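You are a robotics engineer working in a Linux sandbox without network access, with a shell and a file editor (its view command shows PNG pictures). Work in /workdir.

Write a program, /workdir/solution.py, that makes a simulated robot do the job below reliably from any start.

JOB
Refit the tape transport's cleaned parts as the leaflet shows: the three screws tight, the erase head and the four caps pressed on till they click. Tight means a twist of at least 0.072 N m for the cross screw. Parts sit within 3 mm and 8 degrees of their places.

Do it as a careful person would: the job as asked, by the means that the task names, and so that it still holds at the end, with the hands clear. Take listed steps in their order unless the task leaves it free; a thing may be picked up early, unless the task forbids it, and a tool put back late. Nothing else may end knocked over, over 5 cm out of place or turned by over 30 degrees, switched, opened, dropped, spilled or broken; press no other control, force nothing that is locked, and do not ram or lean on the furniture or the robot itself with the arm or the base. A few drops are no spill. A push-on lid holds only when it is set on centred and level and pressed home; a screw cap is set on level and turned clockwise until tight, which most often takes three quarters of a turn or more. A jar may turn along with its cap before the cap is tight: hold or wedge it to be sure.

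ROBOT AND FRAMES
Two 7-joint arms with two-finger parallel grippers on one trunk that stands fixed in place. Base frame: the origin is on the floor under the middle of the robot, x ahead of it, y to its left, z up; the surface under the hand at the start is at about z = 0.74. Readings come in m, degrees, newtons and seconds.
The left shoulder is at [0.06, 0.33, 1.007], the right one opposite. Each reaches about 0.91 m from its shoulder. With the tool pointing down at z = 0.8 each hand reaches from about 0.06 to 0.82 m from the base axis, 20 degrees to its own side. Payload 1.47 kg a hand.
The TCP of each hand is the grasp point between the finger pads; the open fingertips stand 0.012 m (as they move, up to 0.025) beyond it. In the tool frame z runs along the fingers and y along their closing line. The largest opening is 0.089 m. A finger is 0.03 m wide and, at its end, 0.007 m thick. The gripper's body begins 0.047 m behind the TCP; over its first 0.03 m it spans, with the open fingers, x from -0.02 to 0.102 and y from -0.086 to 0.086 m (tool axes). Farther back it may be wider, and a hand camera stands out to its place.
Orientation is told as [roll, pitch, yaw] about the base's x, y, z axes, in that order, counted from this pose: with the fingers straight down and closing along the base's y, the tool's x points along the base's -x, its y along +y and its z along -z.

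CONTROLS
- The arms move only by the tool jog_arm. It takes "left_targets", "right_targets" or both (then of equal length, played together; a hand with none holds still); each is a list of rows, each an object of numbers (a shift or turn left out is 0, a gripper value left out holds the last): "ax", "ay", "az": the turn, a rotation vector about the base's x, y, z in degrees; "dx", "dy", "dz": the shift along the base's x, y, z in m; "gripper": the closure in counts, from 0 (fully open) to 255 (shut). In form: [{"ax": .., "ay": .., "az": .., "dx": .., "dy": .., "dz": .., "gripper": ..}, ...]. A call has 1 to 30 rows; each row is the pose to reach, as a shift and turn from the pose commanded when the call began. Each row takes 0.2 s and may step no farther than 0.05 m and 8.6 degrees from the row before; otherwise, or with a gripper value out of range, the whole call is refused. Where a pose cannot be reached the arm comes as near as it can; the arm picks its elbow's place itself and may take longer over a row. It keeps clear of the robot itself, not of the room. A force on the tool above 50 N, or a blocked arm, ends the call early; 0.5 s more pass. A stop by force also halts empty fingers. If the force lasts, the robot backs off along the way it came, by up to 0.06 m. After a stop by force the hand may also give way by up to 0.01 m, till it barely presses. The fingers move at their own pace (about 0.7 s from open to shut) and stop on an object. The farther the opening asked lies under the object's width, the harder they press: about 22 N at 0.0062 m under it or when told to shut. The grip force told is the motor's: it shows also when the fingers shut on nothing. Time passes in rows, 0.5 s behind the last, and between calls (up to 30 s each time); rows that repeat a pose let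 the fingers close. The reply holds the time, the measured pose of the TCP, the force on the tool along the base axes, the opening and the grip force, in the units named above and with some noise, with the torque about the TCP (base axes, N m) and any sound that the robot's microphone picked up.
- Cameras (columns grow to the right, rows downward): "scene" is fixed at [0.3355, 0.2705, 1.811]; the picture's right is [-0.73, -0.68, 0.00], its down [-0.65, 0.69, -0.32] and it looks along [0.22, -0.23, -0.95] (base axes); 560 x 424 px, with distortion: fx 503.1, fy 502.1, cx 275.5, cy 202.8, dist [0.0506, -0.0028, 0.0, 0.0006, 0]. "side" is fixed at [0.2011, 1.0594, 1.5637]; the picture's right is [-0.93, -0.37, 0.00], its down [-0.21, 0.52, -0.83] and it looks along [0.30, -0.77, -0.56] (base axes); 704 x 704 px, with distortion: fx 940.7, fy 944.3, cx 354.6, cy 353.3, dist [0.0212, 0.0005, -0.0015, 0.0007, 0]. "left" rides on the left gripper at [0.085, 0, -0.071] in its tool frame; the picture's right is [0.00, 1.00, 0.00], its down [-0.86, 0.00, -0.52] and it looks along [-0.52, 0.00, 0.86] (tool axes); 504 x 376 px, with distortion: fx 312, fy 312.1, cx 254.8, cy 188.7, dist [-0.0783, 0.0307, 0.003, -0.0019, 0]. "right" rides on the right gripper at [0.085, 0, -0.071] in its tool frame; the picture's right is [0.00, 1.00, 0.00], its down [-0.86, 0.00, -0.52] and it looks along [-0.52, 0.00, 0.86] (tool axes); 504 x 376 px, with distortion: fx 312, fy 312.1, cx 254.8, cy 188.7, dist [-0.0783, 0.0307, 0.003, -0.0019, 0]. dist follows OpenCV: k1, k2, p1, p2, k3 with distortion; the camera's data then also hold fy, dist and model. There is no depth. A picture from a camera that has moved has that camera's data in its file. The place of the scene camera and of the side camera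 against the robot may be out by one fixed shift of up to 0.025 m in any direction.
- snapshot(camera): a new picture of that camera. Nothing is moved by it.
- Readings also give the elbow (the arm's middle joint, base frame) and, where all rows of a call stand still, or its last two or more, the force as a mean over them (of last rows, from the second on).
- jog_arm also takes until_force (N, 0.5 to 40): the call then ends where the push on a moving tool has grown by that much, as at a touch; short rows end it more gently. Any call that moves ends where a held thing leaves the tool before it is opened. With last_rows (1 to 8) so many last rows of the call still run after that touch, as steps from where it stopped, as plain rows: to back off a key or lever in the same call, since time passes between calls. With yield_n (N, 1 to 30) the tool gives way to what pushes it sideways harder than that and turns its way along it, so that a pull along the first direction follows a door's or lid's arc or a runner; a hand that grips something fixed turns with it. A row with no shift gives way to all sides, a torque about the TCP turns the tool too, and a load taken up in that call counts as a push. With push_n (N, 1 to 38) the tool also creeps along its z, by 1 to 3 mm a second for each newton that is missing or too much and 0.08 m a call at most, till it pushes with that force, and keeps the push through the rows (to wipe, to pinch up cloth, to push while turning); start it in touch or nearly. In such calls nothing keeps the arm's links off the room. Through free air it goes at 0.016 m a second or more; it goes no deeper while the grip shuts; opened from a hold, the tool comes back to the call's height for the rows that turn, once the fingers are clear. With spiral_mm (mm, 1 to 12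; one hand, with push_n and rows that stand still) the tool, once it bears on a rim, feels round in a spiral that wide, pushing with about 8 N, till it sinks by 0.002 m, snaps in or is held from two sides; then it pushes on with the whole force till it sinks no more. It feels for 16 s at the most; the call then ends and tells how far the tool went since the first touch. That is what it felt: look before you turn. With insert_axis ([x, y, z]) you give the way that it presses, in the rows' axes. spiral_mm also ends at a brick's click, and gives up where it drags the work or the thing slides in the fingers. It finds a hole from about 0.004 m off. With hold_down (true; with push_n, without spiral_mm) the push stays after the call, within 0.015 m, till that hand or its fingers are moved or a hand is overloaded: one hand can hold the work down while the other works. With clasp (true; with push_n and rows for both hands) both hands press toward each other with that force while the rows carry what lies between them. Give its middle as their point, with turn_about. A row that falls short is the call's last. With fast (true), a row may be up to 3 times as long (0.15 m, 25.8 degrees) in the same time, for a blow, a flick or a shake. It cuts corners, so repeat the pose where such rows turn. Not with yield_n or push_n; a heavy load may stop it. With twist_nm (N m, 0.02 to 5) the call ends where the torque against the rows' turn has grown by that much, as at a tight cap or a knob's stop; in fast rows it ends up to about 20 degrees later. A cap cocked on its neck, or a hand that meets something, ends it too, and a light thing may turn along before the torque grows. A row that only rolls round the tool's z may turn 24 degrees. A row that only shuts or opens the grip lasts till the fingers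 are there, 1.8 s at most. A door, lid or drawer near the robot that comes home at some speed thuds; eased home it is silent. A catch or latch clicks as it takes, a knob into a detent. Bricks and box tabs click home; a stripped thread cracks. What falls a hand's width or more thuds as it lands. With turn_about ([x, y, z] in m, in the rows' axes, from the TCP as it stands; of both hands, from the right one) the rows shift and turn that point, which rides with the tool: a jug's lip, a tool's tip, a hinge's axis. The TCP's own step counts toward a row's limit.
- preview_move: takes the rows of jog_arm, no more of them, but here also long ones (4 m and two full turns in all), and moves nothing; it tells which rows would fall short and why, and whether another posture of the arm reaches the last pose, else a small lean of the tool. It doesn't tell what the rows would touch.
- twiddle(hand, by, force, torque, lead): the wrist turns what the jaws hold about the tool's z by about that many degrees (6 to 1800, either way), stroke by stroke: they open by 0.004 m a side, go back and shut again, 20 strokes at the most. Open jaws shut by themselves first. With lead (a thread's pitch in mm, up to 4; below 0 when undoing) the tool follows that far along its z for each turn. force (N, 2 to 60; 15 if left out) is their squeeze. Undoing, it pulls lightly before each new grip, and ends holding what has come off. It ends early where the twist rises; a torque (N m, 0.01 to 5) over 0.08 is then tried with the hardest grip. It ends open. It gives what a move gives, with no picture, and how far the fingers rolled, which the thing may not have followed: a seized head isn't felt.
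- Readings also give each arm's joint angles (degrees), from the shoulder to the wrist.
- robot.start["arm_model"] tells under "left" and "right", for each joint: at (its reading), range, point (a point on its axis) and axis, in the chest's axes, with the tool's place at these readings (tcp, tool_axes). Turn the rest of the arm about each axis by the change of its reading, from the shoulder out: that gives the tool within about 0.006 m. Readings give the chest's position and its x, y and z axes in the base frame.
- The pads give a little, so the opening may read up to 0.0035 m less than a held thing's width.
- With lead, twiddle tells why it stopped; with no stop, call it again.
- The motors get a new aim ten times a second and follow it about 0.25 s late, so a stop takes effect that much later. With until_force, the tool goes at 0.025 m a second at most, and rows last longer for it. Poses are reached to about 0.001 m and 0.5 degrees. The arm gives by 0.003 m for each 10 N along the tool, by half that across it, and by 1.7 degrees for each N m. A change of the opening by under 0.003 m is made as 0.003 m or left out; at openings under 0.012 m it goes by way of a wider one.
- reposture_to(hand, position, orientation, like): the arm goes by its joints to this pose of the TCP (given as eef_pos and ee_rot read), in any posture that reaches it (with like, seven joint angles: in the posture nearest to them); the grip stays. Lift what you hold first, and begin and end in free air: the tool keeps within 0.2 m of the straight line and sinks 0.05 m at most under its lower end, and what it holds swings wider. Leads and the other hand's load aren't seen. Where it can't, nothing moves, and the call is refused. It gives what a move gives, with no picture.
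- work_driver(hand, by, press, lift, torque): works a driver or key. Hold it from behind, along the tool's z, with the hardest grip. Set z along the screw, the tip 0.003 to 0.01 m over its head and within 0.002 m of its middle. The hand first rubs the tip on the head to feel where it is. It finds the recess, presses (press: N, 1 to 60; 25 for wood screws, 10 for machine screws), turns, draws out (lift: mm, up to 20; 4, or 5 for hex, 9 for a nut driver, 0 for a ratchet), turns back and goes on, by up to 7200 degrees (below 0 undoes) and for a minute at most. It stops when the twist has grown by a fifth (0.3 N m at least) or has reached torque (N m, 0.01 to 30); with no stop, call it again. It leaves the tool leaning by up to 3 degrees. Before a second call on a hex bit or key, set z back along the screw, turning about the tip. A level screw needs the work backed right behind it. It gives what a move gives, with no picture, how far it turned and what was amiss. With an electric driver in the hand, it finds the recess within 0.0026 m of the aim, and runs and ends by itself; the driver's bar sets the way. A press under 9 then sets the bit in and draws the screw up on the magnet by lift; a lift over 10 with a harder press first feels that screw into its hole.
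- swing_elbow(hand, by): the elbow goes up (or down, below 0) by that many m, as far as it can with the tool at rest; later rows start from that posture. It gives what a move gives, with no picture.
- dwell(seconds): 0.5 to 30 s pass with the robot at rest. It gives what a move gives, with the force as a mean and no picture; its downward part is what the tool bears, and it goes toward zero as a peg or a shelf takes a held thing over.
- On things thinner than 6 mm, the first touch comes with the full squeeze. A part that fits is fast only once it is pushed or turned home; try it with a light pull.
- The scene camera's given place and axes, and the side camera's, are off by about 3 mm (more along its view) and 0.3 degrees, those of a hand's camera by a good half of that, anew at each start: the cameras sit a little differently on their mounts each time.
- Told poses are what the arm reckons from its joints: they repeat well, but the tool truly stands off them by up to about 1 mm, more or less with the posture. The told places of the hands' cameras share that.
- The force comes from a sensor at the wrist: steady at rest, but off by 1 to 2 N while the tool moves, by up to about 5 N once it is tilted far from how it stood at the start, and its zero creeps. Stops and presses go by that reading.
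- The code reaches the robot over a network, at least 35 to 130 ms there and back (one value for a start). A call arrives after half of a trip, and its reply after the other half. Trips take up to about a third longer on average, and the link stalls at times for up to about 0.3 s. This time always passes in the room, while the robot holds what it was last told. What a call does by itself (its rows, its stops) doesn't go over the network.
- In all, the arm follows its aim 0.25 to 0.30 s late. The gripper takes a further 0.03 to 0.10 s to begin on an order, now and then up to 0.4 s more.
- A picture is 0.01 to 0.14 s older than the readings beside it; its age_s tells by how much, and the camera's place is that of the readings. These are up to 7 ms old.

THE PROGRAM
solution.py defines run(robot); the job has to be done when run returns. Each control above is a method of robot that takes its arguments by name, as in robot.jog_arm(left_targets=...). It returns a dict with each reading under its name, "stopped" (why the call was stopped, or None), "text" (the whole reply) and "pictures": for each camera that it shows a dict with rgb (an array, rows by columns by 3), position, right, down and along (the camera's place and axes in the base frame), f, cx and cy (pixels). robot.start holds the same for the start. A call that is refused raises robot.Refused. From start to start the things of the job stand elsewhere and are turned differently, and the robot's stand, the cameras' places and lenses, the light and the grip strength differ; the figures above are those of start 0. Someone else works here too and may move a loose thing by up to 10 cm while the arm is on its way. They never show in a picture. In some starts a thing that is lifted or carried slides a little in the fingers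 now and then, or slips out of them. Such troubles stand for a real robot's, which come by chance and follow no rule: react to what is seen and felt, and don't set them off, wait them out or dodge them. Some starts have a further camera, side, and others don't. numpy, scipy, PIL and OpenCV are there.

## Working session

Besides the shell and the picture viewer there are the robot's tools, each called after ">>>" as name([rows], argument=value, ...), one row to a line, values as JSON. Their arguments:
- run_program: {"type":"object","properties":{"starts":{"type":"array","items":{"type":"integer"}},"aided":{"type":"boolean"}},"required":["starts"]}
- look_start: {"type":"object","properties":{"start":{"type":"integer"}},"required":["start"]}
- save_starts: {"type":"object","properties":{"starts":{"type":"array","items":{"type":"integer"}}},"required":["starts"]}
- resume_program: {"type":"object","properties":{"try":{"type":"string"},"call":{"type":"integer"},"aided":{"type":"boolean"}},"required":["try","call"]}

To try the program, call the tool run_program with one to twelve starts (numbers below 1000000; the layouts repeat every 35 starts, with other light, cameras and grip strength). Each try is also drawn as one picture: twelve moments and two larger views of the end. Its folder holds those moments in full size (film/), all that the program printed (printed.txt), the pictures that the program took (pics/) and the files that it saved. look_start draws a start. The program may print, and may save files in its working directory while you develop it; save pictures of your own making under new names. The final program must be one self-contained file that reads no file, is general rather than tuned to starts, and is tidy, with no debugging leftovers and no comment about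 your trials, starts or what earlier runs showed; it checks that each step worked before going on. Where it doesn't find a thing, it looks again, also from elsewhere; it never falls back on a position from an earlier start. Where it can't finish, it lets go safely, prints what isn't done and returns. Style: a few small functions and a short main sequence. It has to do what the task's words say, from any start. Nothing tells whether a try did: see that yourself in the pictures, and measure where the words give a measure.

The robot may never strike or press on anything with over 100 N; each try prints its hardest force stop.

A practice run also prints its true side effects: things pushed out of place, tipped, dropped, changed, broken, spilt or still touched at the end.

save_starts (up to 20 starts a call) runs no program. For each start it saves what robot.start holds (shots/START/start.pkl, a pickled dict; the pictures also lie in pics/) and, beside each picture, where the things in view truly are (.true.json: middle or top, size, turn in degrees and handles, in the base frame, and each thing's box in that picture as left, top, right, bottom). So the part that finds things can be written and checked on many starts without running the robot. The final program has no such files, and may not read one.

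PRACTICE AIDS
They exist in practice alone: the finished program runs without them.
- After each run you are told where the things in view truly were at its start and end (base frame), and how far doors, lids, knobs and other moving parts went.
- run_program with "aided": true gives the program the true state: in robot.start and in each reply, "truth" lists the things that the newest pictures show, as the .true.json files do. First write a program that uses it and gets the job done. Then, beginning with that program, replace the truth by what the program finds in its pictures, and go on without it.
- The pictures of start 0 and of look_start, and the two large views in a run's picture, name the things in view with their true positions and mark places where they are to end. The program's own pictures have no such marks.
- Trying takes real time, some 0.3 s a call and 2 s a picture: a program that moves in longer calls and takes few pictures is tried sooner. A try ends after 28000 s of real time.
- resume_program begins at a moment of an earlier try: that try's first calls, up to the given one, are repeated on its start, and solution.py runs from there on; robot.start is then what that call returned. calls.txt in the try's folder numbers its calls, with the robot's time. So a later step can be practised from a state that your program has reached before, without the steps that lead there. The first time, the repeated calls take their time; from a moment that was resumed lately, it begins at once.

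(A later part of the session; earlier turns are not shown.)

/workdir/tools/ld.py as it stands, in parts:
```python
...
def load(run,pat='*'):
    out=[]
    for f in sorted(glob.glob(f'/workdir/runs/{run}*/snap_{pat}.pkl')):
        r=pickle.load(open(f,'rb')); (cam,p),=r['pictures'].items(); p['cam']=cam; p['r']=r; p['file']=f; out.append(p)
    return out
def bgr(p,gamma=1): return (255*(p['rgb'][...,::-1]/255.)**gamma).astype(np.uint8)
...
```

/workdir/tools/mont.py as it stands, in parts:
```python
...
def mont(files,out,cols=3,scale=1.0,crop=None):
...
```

```bash
cd /workdir; ls; wc -l src/* exarm.py ex1.py tools/*
```

```text
ex1.py
exarm.py
m1.py
pics
runs
shots
solution.py
src
start0
tools
v
   60 src/00_head.py
   91 src/10_shapes.py
  100 src/20_view.py
   52 exarm.py
   22 ex1.py
   28 tools/base.py
   39 tools/bundle.py
   25 tools/dev.py
   31 tools/ld.py
   17 tools/mont.py
   15 tools/tab.py
  480 total
```

```bash
cd /workdir; cat src/00_head.py src/10_shapes.py src/20_view.py
```

```text
"""Refits the cleaned parts of a tape transport in the order of its leaflet."""
import itertools

import cv2
import numpy as np
from scipy.spatial.transform import Rotation

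MM = 0.001
X, Y, Z = np.eye(3)


class Trouble(Exception):
    """A step did not work out; the message says what was seen or felt."""


# ---------------------------------------------------------------- poses

def turn(axis, degrees):
    """The pose that only turns about an axis."""
    out = np.eye(4)
    out[:3, :3] = Rotation.from_rotvec(np.asarray(axis, float) * degrees, degrees=True).as_matrix()
    return out


def shift(vector):
    """The pose that only shifts."""
    out = np.eye(4)
    out[:3, 3] = vector
    return out


def apply(pose, points):
    return points @ pose[:3, :3].T + pose[:3, 3]


def inverse(pose):
    return np.linalg.inv(pose)


def unit(vectors):
    return vectors / np.maximum(np.linalg.norm(vectors, axis=-1, keepdims=True), 1e-12)


def difference(start, goal):
    """Shift and rotation vector (radians), both in base axes, that lead from one pose to another."""
    spin = Rotation.from_matrix(goal[:3, :3] @ start[:3, :3].T).as_rotvec()
    return np.r_[goal[:3, 3] - start[:3, 3], spin]


def moved(pose, step):
    """The pose after a step as difference() gives it."""
    out = shift(pose[:3, 3] + step[:3])
    out[:3, :3] = Rotation.from_rotvec(step[3:]).as_matrix() @ pose[:3, :3]
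    return out


def angle(a, b):
    """Degrees between two directions."""
    return np.degrees(np.arccos(np.clip(unit(a) @ unit(b), -1, 1)))


# ---------------------------------------------------------------- shapes (sizes in mm)

def prism(outline, z0, z1, side, top=None, taper=1.0):
    """A convex solid over an anticlockwise outline: its faces as (corners, colour), and if it is round."""
    outline = np.array(outline, float)
    middle = outline.mean(0)
    low = np.c_[outline, np.full(len(outline), z0)] * MM
    high = np.c_[middle + taper * (outline - middle), np.full(len(outline), z1)] * MM
    walls = [(np.array([low[i - 1], low[i], high[i], high[i - 1]]), side) for i in range(len(low))]
    return [(low[::-1], top or side), (high, top or side)] + walls


def rod(x, y, radius, z0, z1, side, top=None, taper=1.0):
    around = np.linspace(0, 2 * np.pi, 36 if radius > 12 else 20, endpoint=False)
    radius = radius * (1 + around[1] ** 2 / 12)
    return prism(np.c_[x + radius * np.cos(around), y + radius * np.sin(around)], z0, z1, side, top, taper)


def block(x, y, width, depth, z0, z1, side, top=None):
    corners = np.array([[-1, -1], [1, -1], [1, 1], [-1, 1]]) * [width / 2, depth / 2]
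    return prism(corners + [x, y], z0, z1, side, top)


def face_points(corners, gap):
    """Points spread over a convex face, about a gap apart."""
    middle = corners.mean(0)
    along = unit(corners[1] - corners[0])
    axes = np.array([along, np.cross(unit(np.cross(along, corners[2] - corners[1])), along)])
    flat = (corners - middle) @ axes.T
    low, size = flat.min(0), np.ptp(flat, axis=0)
    counts = np.maximum(1, np.round(size / gap)).astype(int)
    grid = low + (np.indices(counts).reshape(2, -1).T + 0.5) * size / counts
    sides, arms = np.roll(flat, -1, 0) - flat, grid[:, None] - flat
    inside = (sides[:, 0] * arms[..., 1] - sides[:, 1] * arms[..., 0] >= 0).all(1)
    return middle + grid[inside] @ axes, np.prod(size / counts)


class Shape:
    """A thing made of convex solids, with points on its edges and on its skin."""

    def __init__(self, solids, gap=1.5, edge_gap=None):
        self.solids = solids
        self.starts = np.cumsum([0] + [len(solid) for solid in solids[:-1]])
        faces = [face for solid in solids for face in solid]
        self.normals = unit(np.array([np.cross(c[1] - c[0], c[2] - c[1]) for c, _ in faces]))
        self.offsets = np.array([normal @ c[0] for normal, (c, _) in zip(self.normals, faces)])
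        self.corners = np.vstack([c for c, _ in faces])
        self.middle = (self.corners.min(0) + self.corners.max(0)) / 2
        self.radius = np.linalg.norm(self.corners - self.middle, axis=1).max()
        self.find_edges((edge_gap or gap) * MM)
        spread = [face_points(c, gap * MM) for c, _ in faces]
        owner = np.concatenate([np.full(len(points), i) for i, (points, _) in enumerate(spread)])
        skin = np.vstack([points for points, _ in spread])
        bare = self.distance(skin + 0.02 * MM * self.normals[owner]) > 0
        self.skin, owner = skin[bare], owner[bare]
        self.skin_area = self.normals[owner] * np.array([area for _, area in spread])[owner, None]
        self.skin_colour = np.array([colour for _, colour in faces])[owner]

    def find_edges(self, gap):
        rows = []
        for start, solid in zip(self.starts, self.solids):
            count = len(solid) - 2
            for i, (wall, _) in enumerate(solid[2:]):
                for a, b, other in ((0, 1, 0), (2, 3, 1), (1, 2, 2 + (i + 1) % count)):
                    steps = int(round(np.linalg.norm(wall[b] - wall[a]) / gap)) or int(other < 2)
                    rows += [[*(wall[a] + (wall[b] - wall[a]) * (k + 0.5) / steps), *unit(wall[b] - wall[a]),
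                              start + 2 + i, start + other] for k in range(steps)]
        rows = np.array(rows)
        self.edge_points, self.edge_ways, self.edge_faces = rows[:, :3], rows[:, 3:6], rows[:, 6:].astype(int)
        self.edge_sharp = np.prod(self.normals[self.edge_faces], axis=1).sum(1) < 0.85

    def distance(self, points):
        """How far points lie outside (at the least), or inside if below 0."""
        heights = points @ self.normals.T - self.offsets
        return np.maximum.reduceat(heights, self.starts, axis=1).min(1)

    def hides(self, eye, points):
        """Which points lie behind the shape, seen from the eye."""
        slope = (points - eye) @ self.normals.T
        reach = (self.offsets - self.normals @ eye) / np.where(slope == 0, 1e-12, slope)
        enter = np.maximum.reduceat(np.where(slope < 0, reach, 0), self.starts, axis=1)
        leave = np.minimum.reduceat(np.where(slope >= 0, reach, 1), self.starts, axis=1)
        return (enter + 0.002 < leave).any(1)

    def edges_seen(self, eye):
        """Indices of the edge points that show from the eye: creases and outlines."""
        front = (self.normals @ eye > self.offsets)[self.edge_faces]
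        shown = np.flatnonzero(np.where(self.edge_sharp, front.any(1), front[:, 0] != front[:, 1]))
        return shown[~self.hides(eye, self.edge_points[shown])]


# ---------------------------------------------------------------- seeing

class View:
    """A picture, the place of its camera, and what stands in the camera's way as (shape, pose)."""

    def __init__(self, picture, correction=np.eye(4), screens=()):
        pose = shift(picture["position"])
        pose[:3, :3] = np.transpose([picture["right"], picture["down"], picture["along"]])
        self.pose = correction @ pose
        self.eye = self.pose[:3, 3]
        self.lens = np.array([[picture["f"], 0, picture["cx"]], [0, picture["fy"], picture["cy"]], [0, 0, 1]])
        self.dist = np.array(picture["dist"], float)
        self.image = cv2.GaussianBlur(picture["rgb"].astype(np.float32), (0, 0), 0.6)
        self.screens = list(screens)

    def project(self, points):
        local = (points - self.eye) @ self.pose[:3, :3]
        flat = np.clip(local[..., :2] / np.maximum(local[..., 2:], 1e-3), -1.5, 1.5)
        x, y = flat[..., 0], flat[..., 1]
        k1, k2, p1, p2 = self.dist[:4]
        r2 = x * x + y * y
        gain = 1 + k1 * r2 + k2 * r2 * r2 + 2 * p1 * y + 2 * p2 * x
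        return np.stack([x * gain + p2 * r2, y * gain + p1 * r2], -1) * self.lens[[0, 1], [0, 1]] + self.lens[:2, 2]

    def on_plane(self, pixels, height):
        """Where the rays through pixels meet a level plane."""
        flat = cv2.undistortPoints(np.reshape(pixels, (-1, 1, 2)).astype(float), self.lens, self.dist)[:, 0]
        rays = np.c_[flat, np.ones(len(flat))] @ self.pose[:3, :3].T
        return self.eye + rays * (height - self.eye[2]) / np.minimum(rays[:, 2:], -1e-3)

    def shows(self, points, border=3):
        """Which points lie in the picture and behind none of the screens."""
        pixels = self.project(points)
        free = ((pixels > border) & (pixels < np.array(self.image.shape[1::-1]) - 1 - border)).all(1)
        for shape, pose in self.screens:
            if free.any():
                back = inverse(pose)
                free[free] = ~shape.hides(apply(back, self.eye), apply(back, points[free]))
        return free


def sample(image, pixels):
    pixels = pixels.astype(np.float32)
    return cv2.remap(image, pixels[..., 0], pixels[..., 1], cv2.INTER_LINEAR, borderMode=cv2.BORDER_REPLICATE)


def match_edges(view, shape, pose, spread):
    """For each edge point in sight: index, normal in the picture, pixels to the likeliest edge, its strength."""
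    index = shape.edges_seen(apply(inverse(pose), view.eye))
    index = index[view.shows(apply(pose, shape.edge_points[index]))]
    if not len(index):
        return index, np.zeros((0, 2)), np.zeros(0), np.zeros(0)
    pixels = view.project(apply(pose, shape.edge_points[index]))
    way = unit(view.project(apply(pose, shape.edge_points[index] + MM * shape.edge_ways[index])) - pixels)
    normal = way[:, ::-1] * [1, -1]
    steps = np.arange(-np.ceil(2.5 * spread) - 1, np.ceil(2.5 * spread) + 1.1, 0.5)
    line = pixels[:, None] + steps[:, None] * normal[:, None]
    colours = sum(sample(view.image, line + side * way[:, None]) for side in (-0.7, 0, 0.7)) / 3
    change = np.linalg.norm(colours[:, 2:] - colours[:, :-2], axis=2)
    before, here, after, steps = change[:, :-2], change[:, 1:-1], change[:, 2:], steps[2:-2]
    strength = here / (here + 4 + 0.12 * colours[:, 2:-2].mean(2))
    merit = strength ** 2 * ((here >= before) & (here >= after)) * np.exp(-0.5 * (steps / spread) ** 2)
    best = np.arange(len(index)), merit.argmax(1)
    refined = 0.25 * (after - before)[best] / np.maximum((2 * here - before - after)[best], 1e-3)
    return index, normal, steps[best[1]] + np.clip(refined, -0.25, 0.25), strength[best] * (merit[best] > 0)


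def fit(shape, pose, views, slack, spreads=(4, 3, 2, 1.5, 1, 1)):
    """Moves a shape till its edges lie on those in the views; slack is the 6 x 6 leeway of the first guess.

    Gives the pose and how well the edges agree, from 0 to 1."""
    start = pose = pose @ shift(shape.middle)
    home, stiffness, quality = shift(-shape.middle), np.linalg.inv(slack @ slack.T), 0.0
    for spread in spreads:
        rows, gaps, strengths = [], [], []
        for view in views:
            index, normal, gap, strength = match_edges(view, shape, pose @ home, spread)
            points = shape.edge_points[index] - shape.middle
            nudged = view.project(np.array([apply(moved(pose, 1e-5 * step), points) for step in np.eye(7, 6)]))
            rows.append(((nudged[:6] - nudged[6]) * normal).sum(2).T / 1e-5)
            gaps.append(gap)
            strengths.append(strength)
        rows, gaps, strengths = np.vstack(rows), np.concatenate(gaps), np.concatenate(strengths)
        if len(gaps) < 8:
            return start @ home, 0.0
        step, pull = np.zeros(6), stiffness @ difference(pose, start)
        for _ in range(4):
            weights = strengths ** 2 / (1 + ((gaps - rows @ step) / (0.5 * spread)) ** 2) / spread ** 2
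            step = np.linalg.solve((rows.T * weights) @ rows + stiffness, (rows.T * weights) @ gaps + pull)
        pose = moved(pose, step)
        quality = np.mean(strengths * np.exp(-0.5 * ((gaps - rows @ step) / 0.7) ** 2))
    return pose @ home, quality


def leeway(millimetres, degrees, axes=np.eye(3)):
    """The slack of fit(): how far a guess may be off along and about the given axes."""
    sizes = np.r_[np.ones(3) * millimetres * MM, np.radians(np.ones(3) * degrees)]
    return np.kron(np.eye(2), axes[:3, :3]) * sizes
```

```bash
cd /workdir; cat exarm.py ex1.py; cat tools/ld.py tools/dev.py tools/bundle.py tools/mont.py
```

```text
import pickle,time
DOWN=turn(Y,180)
CAMERA=np.array([.085,0,-.071]); AXIS=np.array([-.518,0,.855])
class Arm:
    def __init__(s,robot,side):
        s.robot,s.side,s.reply=robot,side,robot.start
        m=robot.start['arm_model'][side]; chest=shift(robot.start['chest position']); chest[:3,:3]=np.array(robot.start['chest axes']).T
        s.points=apply(chest,np.array(m['point'])); s.axes=unit(np.array(m['axis'])@chest[:3,:3].T); s.zero=np.array(m['at']); s.range=np.array(m['range'])
        s.tool=s.pose
    def read(s,k): return np.array(s.reply[s.side+'_'+k])
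    @property
    def pose(s):
        r,p,y=s.read('ee_rot'); return shift(s.read('eef_pos'))@turn(Z,y)@turn(Y,p)@turn(X,r)@DOWN
    def chain(s,q):
        Rs=Rotation.from_rotvec(s.axes*np.radians(q-s.zero)[:,None]).as_matrix(); T=np.eye(4); P=[];A=[]
        for R,p,a in zip(Rs,s.points,s.axes):
            P.append(apply(T,p));A.append(T[:3,:3]@a); L=shift(p-R@p); L[:3,:3]=R; T=T@L
        return T@s.tool,np.array(P),np.array(A)
    def solve(s,goal):
        d=goal[:3,3]-s.points[0]; az=np.degrees(np.arctan2(d[1],d[0]))*s.axes[0][2]
        q=np.array([az,10,0,90,0,80,0.])
        for i in range(60):
            T,P,A=s.chain(q); e=difference(T,goal); e[3:]*=.3
            if np.linalg.norm(e)<1e-4 and abs(q[2])<1: break
            J=np.vstack([np.cross(A,T[:3,3]-P).T,.3*A.T,np.eye(7)[2]*.05]); e=np.r_[e,-.05*np.radians(q[2])]
            dq=np.linalg.solve(J.T@J+1e-4*np.eye(7),J.T@e); q=q+np.degrees(dq)*min(1,.5/np.abs(dq).max())
        q=(q+180)%360-180
        return q,np.linalg.norm(e[:6])
    def jog(s,steps,g=None,**k):
        rows=[dict(zip(('dx','dy','dz','ax','ay','az'),map(float,np.r_[st[:3],np.degrees(st[3:])]))) for st in steps]
        if g is not None:
            for r in rows: r['gripper']=g
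        s.reply=s.robot.jog_arm(**{s.side+'_targets':rows},**k); return s.reply
    def go(s,goal,g=None,step=.04,hold=0,**k):
        d=difference(s.pose,goal); n=int(max(1,np.ceil(np.linalg.norm(d[:3])/step),np.ceil(np.degrees(np.linalg.norm(d[3:]))/8)))
        return s.jog([d*i/n for i in list(range(1,n+1))+[n]*hold],g,**k)
    def repost(s,goal):
        q,e=s.solve(goal); rpy=Rotation.from_matrix((goal@DOWN)[:3,:3]).as_euler('xyz',degrees=True)
        s.reply=s.robot.reposture_to(hand=s.side,position=[float(x) for x in goal[:3,3]],orientation=[float(x) for x in rpy],like=[float(x) for x in q])
    def show(s,goal):
        d=difference(goal,s.pose); print(s.side,s.reply['t'],'err',(d[:3]*1e3).round(1),np.degrees(d[3:]).round(1),s.read('joint angles'),s.solve(goal)[0].round(),(np.linalg.norm(s.chain(s.read('joint angles'))[0][:3,3]-s.pose[:3,3])*1e3).round(1),s.reply['stopped'])
N=[0]
def snap(robot,cam,tag=''):
    r=robot.snapshot(camera=cam); p=r['pictures'][cam]
    pickle.dump({k:v for k,v in r.items()},open(f'snap_{N[0]:03d}_{tag}.pkl','wb')); N[0]+=1
    return p
def lookpose(pt,yaw,dist,tilt=0):
    return shift(pt)@turn(Z,yaw)@turn(Y,tilt)@DOWN@shift(-CAMERA-dist*AXIS)
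import builtins
def print(*a,**k):
    with open('log.txt','a') as f: builtins.print(*a,file=f,**k)
np.set_printoptions(suppress=True,linewidth=200,precision=4)
def run(robot):
    L=Arm(robot,'left');R=Arm(robot,'right'); t=time.time()
    for a,s in ((L,1),(R,-1)):
        g=shift([.42,.33*s,1.03])@DOWN; a.go(g)
        g=lookpose([.5,.44*s-.02,.745],180,.3,31); a.repost(g); a.show(g)
    for a,ys in ((L,(.42,.12)),(R,(-.46,-.16))):
        for x,y in ((.5,ys[0]),(.5,ys[1]),(.74,ys[1]),(.74,ys[0])):
            g=lookpose([x,y,.745],180,.3,31); a.go(g,255); a.show(g); snap(robot,a.side,'sv')
    g=lookpose([.68,-.3,.745],180,.3,0)
    R.repost(g); R.show(g)
    for i in range(3): R.reply=robot.dwell(seconds=.5); R.show(g)
    print('zero rows')
    for i in range(4): R.jog([np.zeros(6)]); R.show(g)
    print('0.3mm')
    for i in range(4): R.jog([np.eye(6)[0]*.0003]); g=shift([.0003,0,0])@g; R.show(g)
    print('0.3mm hold')
    for i in range(4): R.jog([np.eye(6)[0]*.0003]*3); g=shift([.0003,0,0])@g; R.show(g)
    print('10mm down until')
    for i in range(4): R.jog([np.eye(6)[2]*-.002*k for k in range(1,6)],until_force=4); g=shift([0,0,-.01])@g; R.show(g)
    print('lateral')
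    for i in range(4): R.jog([np.eye(6)[1]*.02*k for k in range(1,4)]); g=shift([0,.06,0])@g; R.show(g); R.reply=robot.dwell(seconds=.5); R.show(g)
    print(time.time()-t)
import pickle,glob,numpy as np,cv2
def load(run,pat='*'):
    out=[]
    for f in sorted(glob.glob(f'/workdir/runs/{run}*/snap_{pat}.pkl')):
        r=pickle.load(open(f,'rb')); (cam,p),=r['pictures'].items(); p['cam']=cam; p['r']=r; p['file']=f; out.append(p)
    return out
def bgr(p,gamma=1): return (255*(p['rgb'][...,::-1]/255.)**gamma).astype(np.uint8)
from scipy.spatial.transform import Rotation as Rot
def K(p): return np.array([[p['f'],0,p['cx']],[0,p['fy'],p['cy']],[0,0,1]])
def proj(p,X):
    R=np.array([p['right'],p['down'],p['along']]); c=(np.asarray(X,float)-p['position'])@R.T
    x,y=c[...,0]/c[...,2],c[...,1]/c[...,2]; k1,k2,p1,p2,_=p['dist']; r=x*x+y*y; g=1+k1*r+k2*r*r
    return np.stack([p['f']*(x*g+2*p1*x*y+p2*(r+2*x*x))+p['cx'],p['fy']*(y*g+p1*(r+2*y*y)+2*p2*x*y)+p['cy']],-1)
def ortho(p,o,u,v,w,h,res,gamma=.7):
    a,b=np.meshgrid(np.arange(-w/2,w/2,res),np.arange(h/2,-h/2,-res))
    uv=proj(p,np.array(o)+a[...,None]*np.array(u)+b[...,None]*np.array(v)).astype(np.float32)
    return cv2.remap(bgr(p,gamma),uv[...,0],uv[...,1],cv2.INTER_CUBIC)
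def grid(im,w,h,res,step=.01):
    im=im.copy();o=im.copy()
    for k in range(-30,31):
        x=int(round((k*step+w/2)/res));y=int(round((h/2-k*step)/res))
        cv2.line(o,(x,0),(x,im.shape[0]),(255,255,0) if k%5 else (0,0,255),1);cv2.line(o,(0,y),(im.shape[1],y),(255,255,0) if k%5 else (0,0,255),1)
    return cv2.addWeighted(im,.75,o,.25,0)
def ray(p,uv):
    x=cv2.undistortPoints(np.array([[uv]],float),K(p),np.array(p['dist']))[0,0]
    return p['position'],x[0]*p['right']+x[1]*p['down']+p['along']
def tri(rs):
    A=0;b=0
    for o,v in rs:
        v=v/np.linalg.norm(v);M=np.eye(3)-np.outer(v,v);A=A+M;b=b+M@o
    return np.linalg.solve(A,b)
import sys,glob,os; sys.path.insert(0,'/workdir/tools')
from ld import load,bgr,ortho,grid
from mont import mont
def use(*names):
    g={}
    for n in names: exec(compile(open(f'/workdir/src/{n}.py').read(),n,'exec'),g)
    return g
import numpy as np,cv2
np.set_printoptions(suppress=True,linewidth=200,precision=4)
def overlay(g,view,items,scale=4,box=None,gamma=.7,pad=14,size=None):
    pts=[]
    for shape,pose in items:
        i=shape.edges_seen(g['apply'](g['inverse'](pose),view.eye)); P=g['apply'](pose,shape.edge_points[i]); P=P[view.shows(P)]; pts.append(view.project(P))
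    allp=np.vstack(pts)
    if box is None:
        if len(allp)==0: box=(0,0,504,376)
        else: box=(max(0,int(allp[:,0].min())-pad),max(0,int(allp[:,1].min())-pad),int(allp[:,0].max())+pad,int(allp[:,1].max())+pad)
    im=(255*(view.image[box[1]:box[3],box[0]:box[2],::-1]/255)**gamma).astype(np.uint8)
    if size: scale=size/max(im.shape[:2])
    im=cv2.resize(im,None,fx=scale,fy=scale,interpolation=cv2.INTER_CUBIC)
    for k,uv in enumerate(pts):
        for u,v in (uv-box[:2]+.5)*scale-.5: cv2.circle(im,(int(u*16),int(v*16)),12,[(255,0,255),(0,255,0),(255,255,0)][k%3],-1,cv2.LINE_AA,4)
    return im
def toolpose(g,r,side):
    a,b,c=r[side+'_ee_rot']; return g['shift'](r[side+'_eef_pos'])@g['turn'](g['Z'],c)@g['turn'](g['Y'],b)@g['turn'](g['X'],a)@g['turn'](g['Y'],180)
from dev import *
def bundle(g,build,params,free,obs,spreads=(3,2,1.5,1,1),prior=None,verbose=True):
    """build(params)->list of (view_index, shape, pose, campose_or_None); obs: views. params dict of floats; free: names."""
    apply,unit=g['apply'],g['unit']; p0=dict(params); params=dict(params)
    for sp in spreads:
        items=build(params); M=[]
        def setcam(v,c):
            if c is not None: v.pose=c; v.eye=c[:3,3]
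        for vi,sh,po,c in items:
            v=obs[vi]; setcam(v,c); idx,n,gap,st=g['match_edges'](v,sh,po,sp); M.append((idx,n,gap,st,v.project(apply(po,sh.edge_points[idx])),len(sh.edge_points)))
        J=[]
        for k in free:
            for h in (1e-3,-1e-3):
                q=dict(params); q[k]+=h; col=[]; ok=True
                for (vi,sh,po,c),(idx,n,gap,st,uv,cnt) in zip(build(q),M):
                    if len(sh.edge_points)!=cnt: ok=False;break
                    v=obs[vi]; setcam(v,c); col.append(((v.project(apply(po,sh.edge_points[idx]))-uv)*n).sum(1)/h)
                if ok: break
            J.append(np.concatenate(col))
        J=np.array(J).T; gap=np.concatenate([m[2] for m in M]); st=np.concatenate([m[3] for m in M]); d=np.zeros(len(free))
        lam=np.array([1/(prior or {}).get(k,3.)**2 for k in free])
        for _ in range(5):
            w=st**2/(1+((gap-J@d)/(.5*sp))**2)/sp**2
            H=(J.T*w)@J+np.diag(lam); d=np.linalg.solve(H,(J.T*w)@gap+lam*np.array([p0[k]-params[k] for k in free]))
        for k,x in zip(free,d): params[k]+=x
        r=gap-J@d
    if verbose: print('n',len(r),'mad',round(float(np.median(np.abs(r[st>.5]))),3),'quality',round(float(np.mean(st*np.exp(-.5*(r/.7)**2))),3))
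    sd=np.sqrt(np.diag(np.linalg.inv(H)))
    for vi,sh,po,c in build(params): setcam(obs[vi],c)
    return params,dict(zip(free,sd))
def show(params,sd,keys=None): print('  '.join(f'{k}={params[k]:.2f}'+(f'(±{sd[k]:.1f})' if sd[k]>.25 else '') for k in (keys or sd)))
def fastshape(g):
    S=g['Shape']; cache={}
    class F(S):
        def __init__(s,solids,gap=1.5,edge_gap=None):
            s.solids=solids; s.starts=np.cumsum([0]+[len(x) for x in solids[:-1]]); faces=[f for x in solids for f in x]
            C=np.array([c[:3] for c,_ in faces]); s.normals=g['unit'](np.cross(C[:,1]-C[:,0],C[:,2]-C[:,1])); s.offsets=(s.normals*C[:,0]).sum(1)
            s.corners=np.vstack([c for c,_ in faces]); s.middle=(s.corners.min(0)+s.corners.max(0))/2; s.find_edges((edge_gap or gap)*.001)
    return F
import sys,cv2,numpy as np
def mont(files,out,cols=3,scale=1.0,crop=None):
    ims=[]
    for f in files:
        im=cv2.imread(f) if isinstance(f,str) else f
        if im is None: continue
        if crop: im=im[crop[1]:crop[3],crop[0]:crop[2]]
        im=cv2.resize(im,None,fx=scale,fy=scale,interpolation=cv2.INTER_CUBIC if scale>1 else cv2.INTER_AREA)
        if isinstance(f,str): cv2.putText(im,'/'.join(f.split('/')[-3:])[-34:],(3,12),0,0.4,(0,255,255),1)
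        ims.append(im)
    h=max(i.shape[0] for i in ims);w=max(i.shape[1] for i in ims)
    rows=(len(ims)+cols-1)//cols
    M=np.zeros((rows*h,cols*w,3),np.uint8)
    for k,i in enumerate(ims): M[k//cols*h:k//cols*h+i.shape[0],k%cols*w:k%cols*w+i.shape[1]]=i
    cv2.imwrite(out,M)
if __name__=='__main__':
    mont(sys.argv[4:],sys.argv[1],int(sys.argv[2]),float(sys.argv[3]))
```

View /workdir/start0/pics/000_side.png

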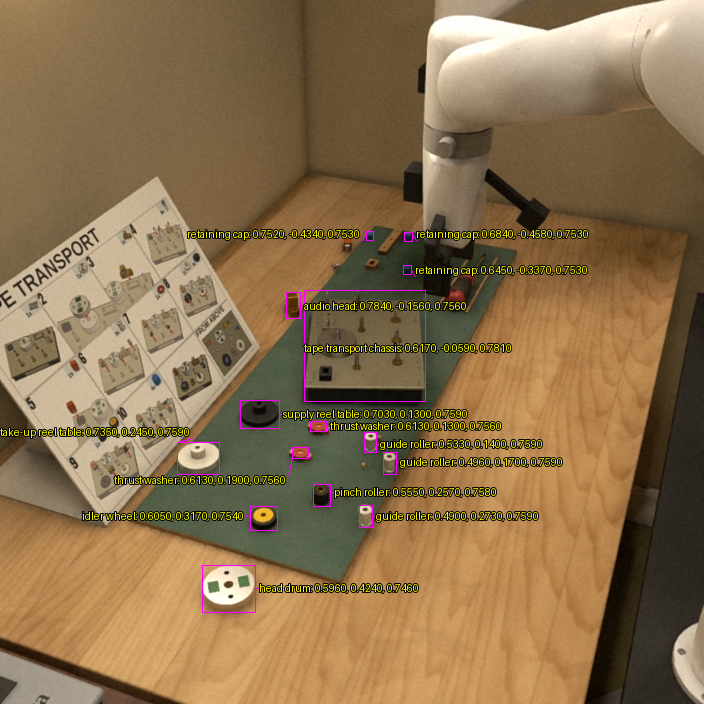

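```bash
cd /workdir; ls runs runs/003_start0 runs/004_start0 v; cat shots/0/pics/000_scene.true.json | head -60
```

```text
runs:
003_start0
004_start0
005_start0
005_start1
005_start2
005_start3
006_start13
006_start16
006_start19
006_start20
006_start5
006_start6
006_start7
006_start8

runs/003_start0:
calls.txt
film
film.png
pics
printed.txt
snap_000_all.pkl
snap_001_leaf.pkl
snap_002_leaf.pkl
snap_003_leaf.pkl
snap_004_leaf.pkl
snap_005_leaf.pkl
snap_006_leaf.pkl
snap_007_ch.pkl
snap_008_ch.pkl
snap_009_ch.pkl
snap_010_parts.pkl
snap_011_parts.pkl
snap_012_parts.pkl
snap_013_parts.pkl
snap_014_parts.pkl
snap_015_parts.pkl
snap_016_parts.pkl
snap_017_parts.pkl
snap_018_parts.pkl
snap_019_parts.pkl
solution.py

runs/004_start0:
calls.txt
film
film.png
pics
printed.txt
snap_000_ch.pkl
snap_001_ch.pkl
snap_002_ch.pkl
snap_003_ch.pkl
snap_004_ch.pkl
snap_005_ch.pkl
snap_006_chn.pkl
snap_007_chn.pkl
snap_008_chn.pkl
snap_009_chn.pkl
snap_010_chn.pkl
snap_011_chn.pkl
snap_012_chn.pkl
snap_013_chn.pkl
snap_014_fing.pkl
snap_015_fing.pkl
snap_016_own.pkl
snap_017_fing.pkl
snap_018_own.pkl
snap_019_fing.pkl
snap_020_own.pkl
snap_021_fing.pkl
snap_022_own.pkl
snap_023_fing.pkl
snap_024_fing.pkl
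snap_025_fing.pkl
snap_026_fing.pkl
solution.py

v:
a.png
b.png
c.png
{"time_s": 0.0, "things": [{"name": "tape transport chassis", "centre": [0.617, -0.059, 0.781], "size": [0.24, 0.17, 0.066], "yaw": -69.0, "tilt": 0, "foot_top_z": [0.748, 0.813], "box": [227, 111, 338, 220]}, {"name": "thrust washer", "centre": [0.613, 0.13, 0.756], "size": [0.022, 0.022, 0.002], "yaw": -90.0, "tilt": 0, "foot_top_z": [0.755, 0.757], "box": [221, 228, 231, 238]}, {"name": "supply reel table", "centre": [0.703, 0.13, 0.759], "size": [0.054, 0.054, 0.022], "yaw": -90.0, "tilt": 0, "foot_top_z": [0.748, 0.77], "box": [184, 194, 209, 219]}, {"name": "thrust washer", "centre": [0.613, 0.19, 0.756], "size": [0.022, 0.022, 0.002], "yaw": -90.0, "tilt": 0, "foot_top_z": [0.755, 0.757], "box": [201, 248, 211, 258]}, {"name": "take-up reel table", "centre": [0.735, 0.245, 0.759], "size": [0.054, 0.054, 0.022], "yaw": -172.0, "tilt": 0, "foot_top_z": [0.748, 0.77], "box": [135, 221, 161, 246]}, {"name": "idler wheel", "centre": [0.605, 0.317, 0.754], "size": [0.032, 0.032, 0.012], "yaw": -103.0, "tilt": 0, "foot_top_z": [0.748, 0.76], "box": [156, 292, 173, 308]}, {"name": "pinch roller", "centre": [0.555, 0.257, 0.758], "size": [0.021, 0.021, 0.02], "yaw": -121.0, "tilt": 0, "foot_top_z": [0.748, 0.768], "box": [197, 288, 208, 300]}, {"name": "guide roller", "centre": [0.496, 0.17, 0.759], "size": [0.016, 0.016, 0.022], "yaw": 86.0, "tilt": 0, "foot_top_z": [0.748, 0.77]}, {"name": "guide roller", "centre": [0.533, 0.14, 0.759], "size": [0.016, 0.016, 0.022], "yaw": -141.0, "tilt": 0, "foot_top_z": [0.748, 0.77]}, {"name": "guide roller", "centre": [0.49, 0.273, 0.759], "size": [0.016, 0.016, 0.022], "yaw": 42.0, "tilt": 0, "foot_top_z": [0.748, 0.77], "box": [214, 318, 223, 327]}, {"name": "head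 drum", "centre": [0.596, 0.424, 0.746], "size": [0.058, 0.058, 0.012], "yaw": 125.0, "tilt": 0, "foot_top_z": [0.74, 0.752], "box": [114, 327, 145, 358]}, {"name": "audio head", "centre": [0.784, -0.156, 0.756], "size": [0.046, 0.016, 0.032], "yaw": -55.0, "tilt": 0, "foot_top_z": [0.74, 0.772], "box": [255, 92, 265, 112]}, {"name": "retaining cap", "centre": [0.684, -0.458, 0.753], "size": [0.014, 0.014, 0.011], "yaw": 41.0, "tilt": 0, "foot_top_z": [0.748, 0.759]}, {"name": "retaining cap", "centre": [0.752, -0.434, 0.753], "size": [0.014, 0.014, 0.011], "yaw": -28.0, "tilt": 0, "foot_top_z": [0.748, 0.759], "box": [344, 32, 350, 40]}, {"name": "retaining cap", "centre": [0.645, -0.337, 0.753], "size": [0.014, 0.014, 0.011], "yaw": 158.0, "tilt": 0, "foot_top_z": [0.748, 0.759], "box": [351, 83, 357, 90]}, {"name": "retaining cap", "centre": [0.603, -0.504, 0.745], "size": [0.014, 0.014, 0.011], "yaw": -23.0, "tilt": 0, "foot_top_z": [0.74, 0.751], "box": [408, 50, 415, 58]}]}
```

```bash
cd /workdir; cat > /tmp/a.py <<'E'
import sys; sys.path.insert(0,'tools')
from dev import *
P=load('003_start0','*parts')
mont([bgr(p,.7) for p in P],'v/a.png',4,1.0)
P=load('003_start0','*leaf')
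mont([bgr(p,.8) for p in P],'v/b.png',3,1.3)
P=load('004_start0','*ch*')
mont([bgr(p,.7) for p in P],'v/c.png',4,1.0)
E
python /tmp/a.py
```

```text
(no output)
```

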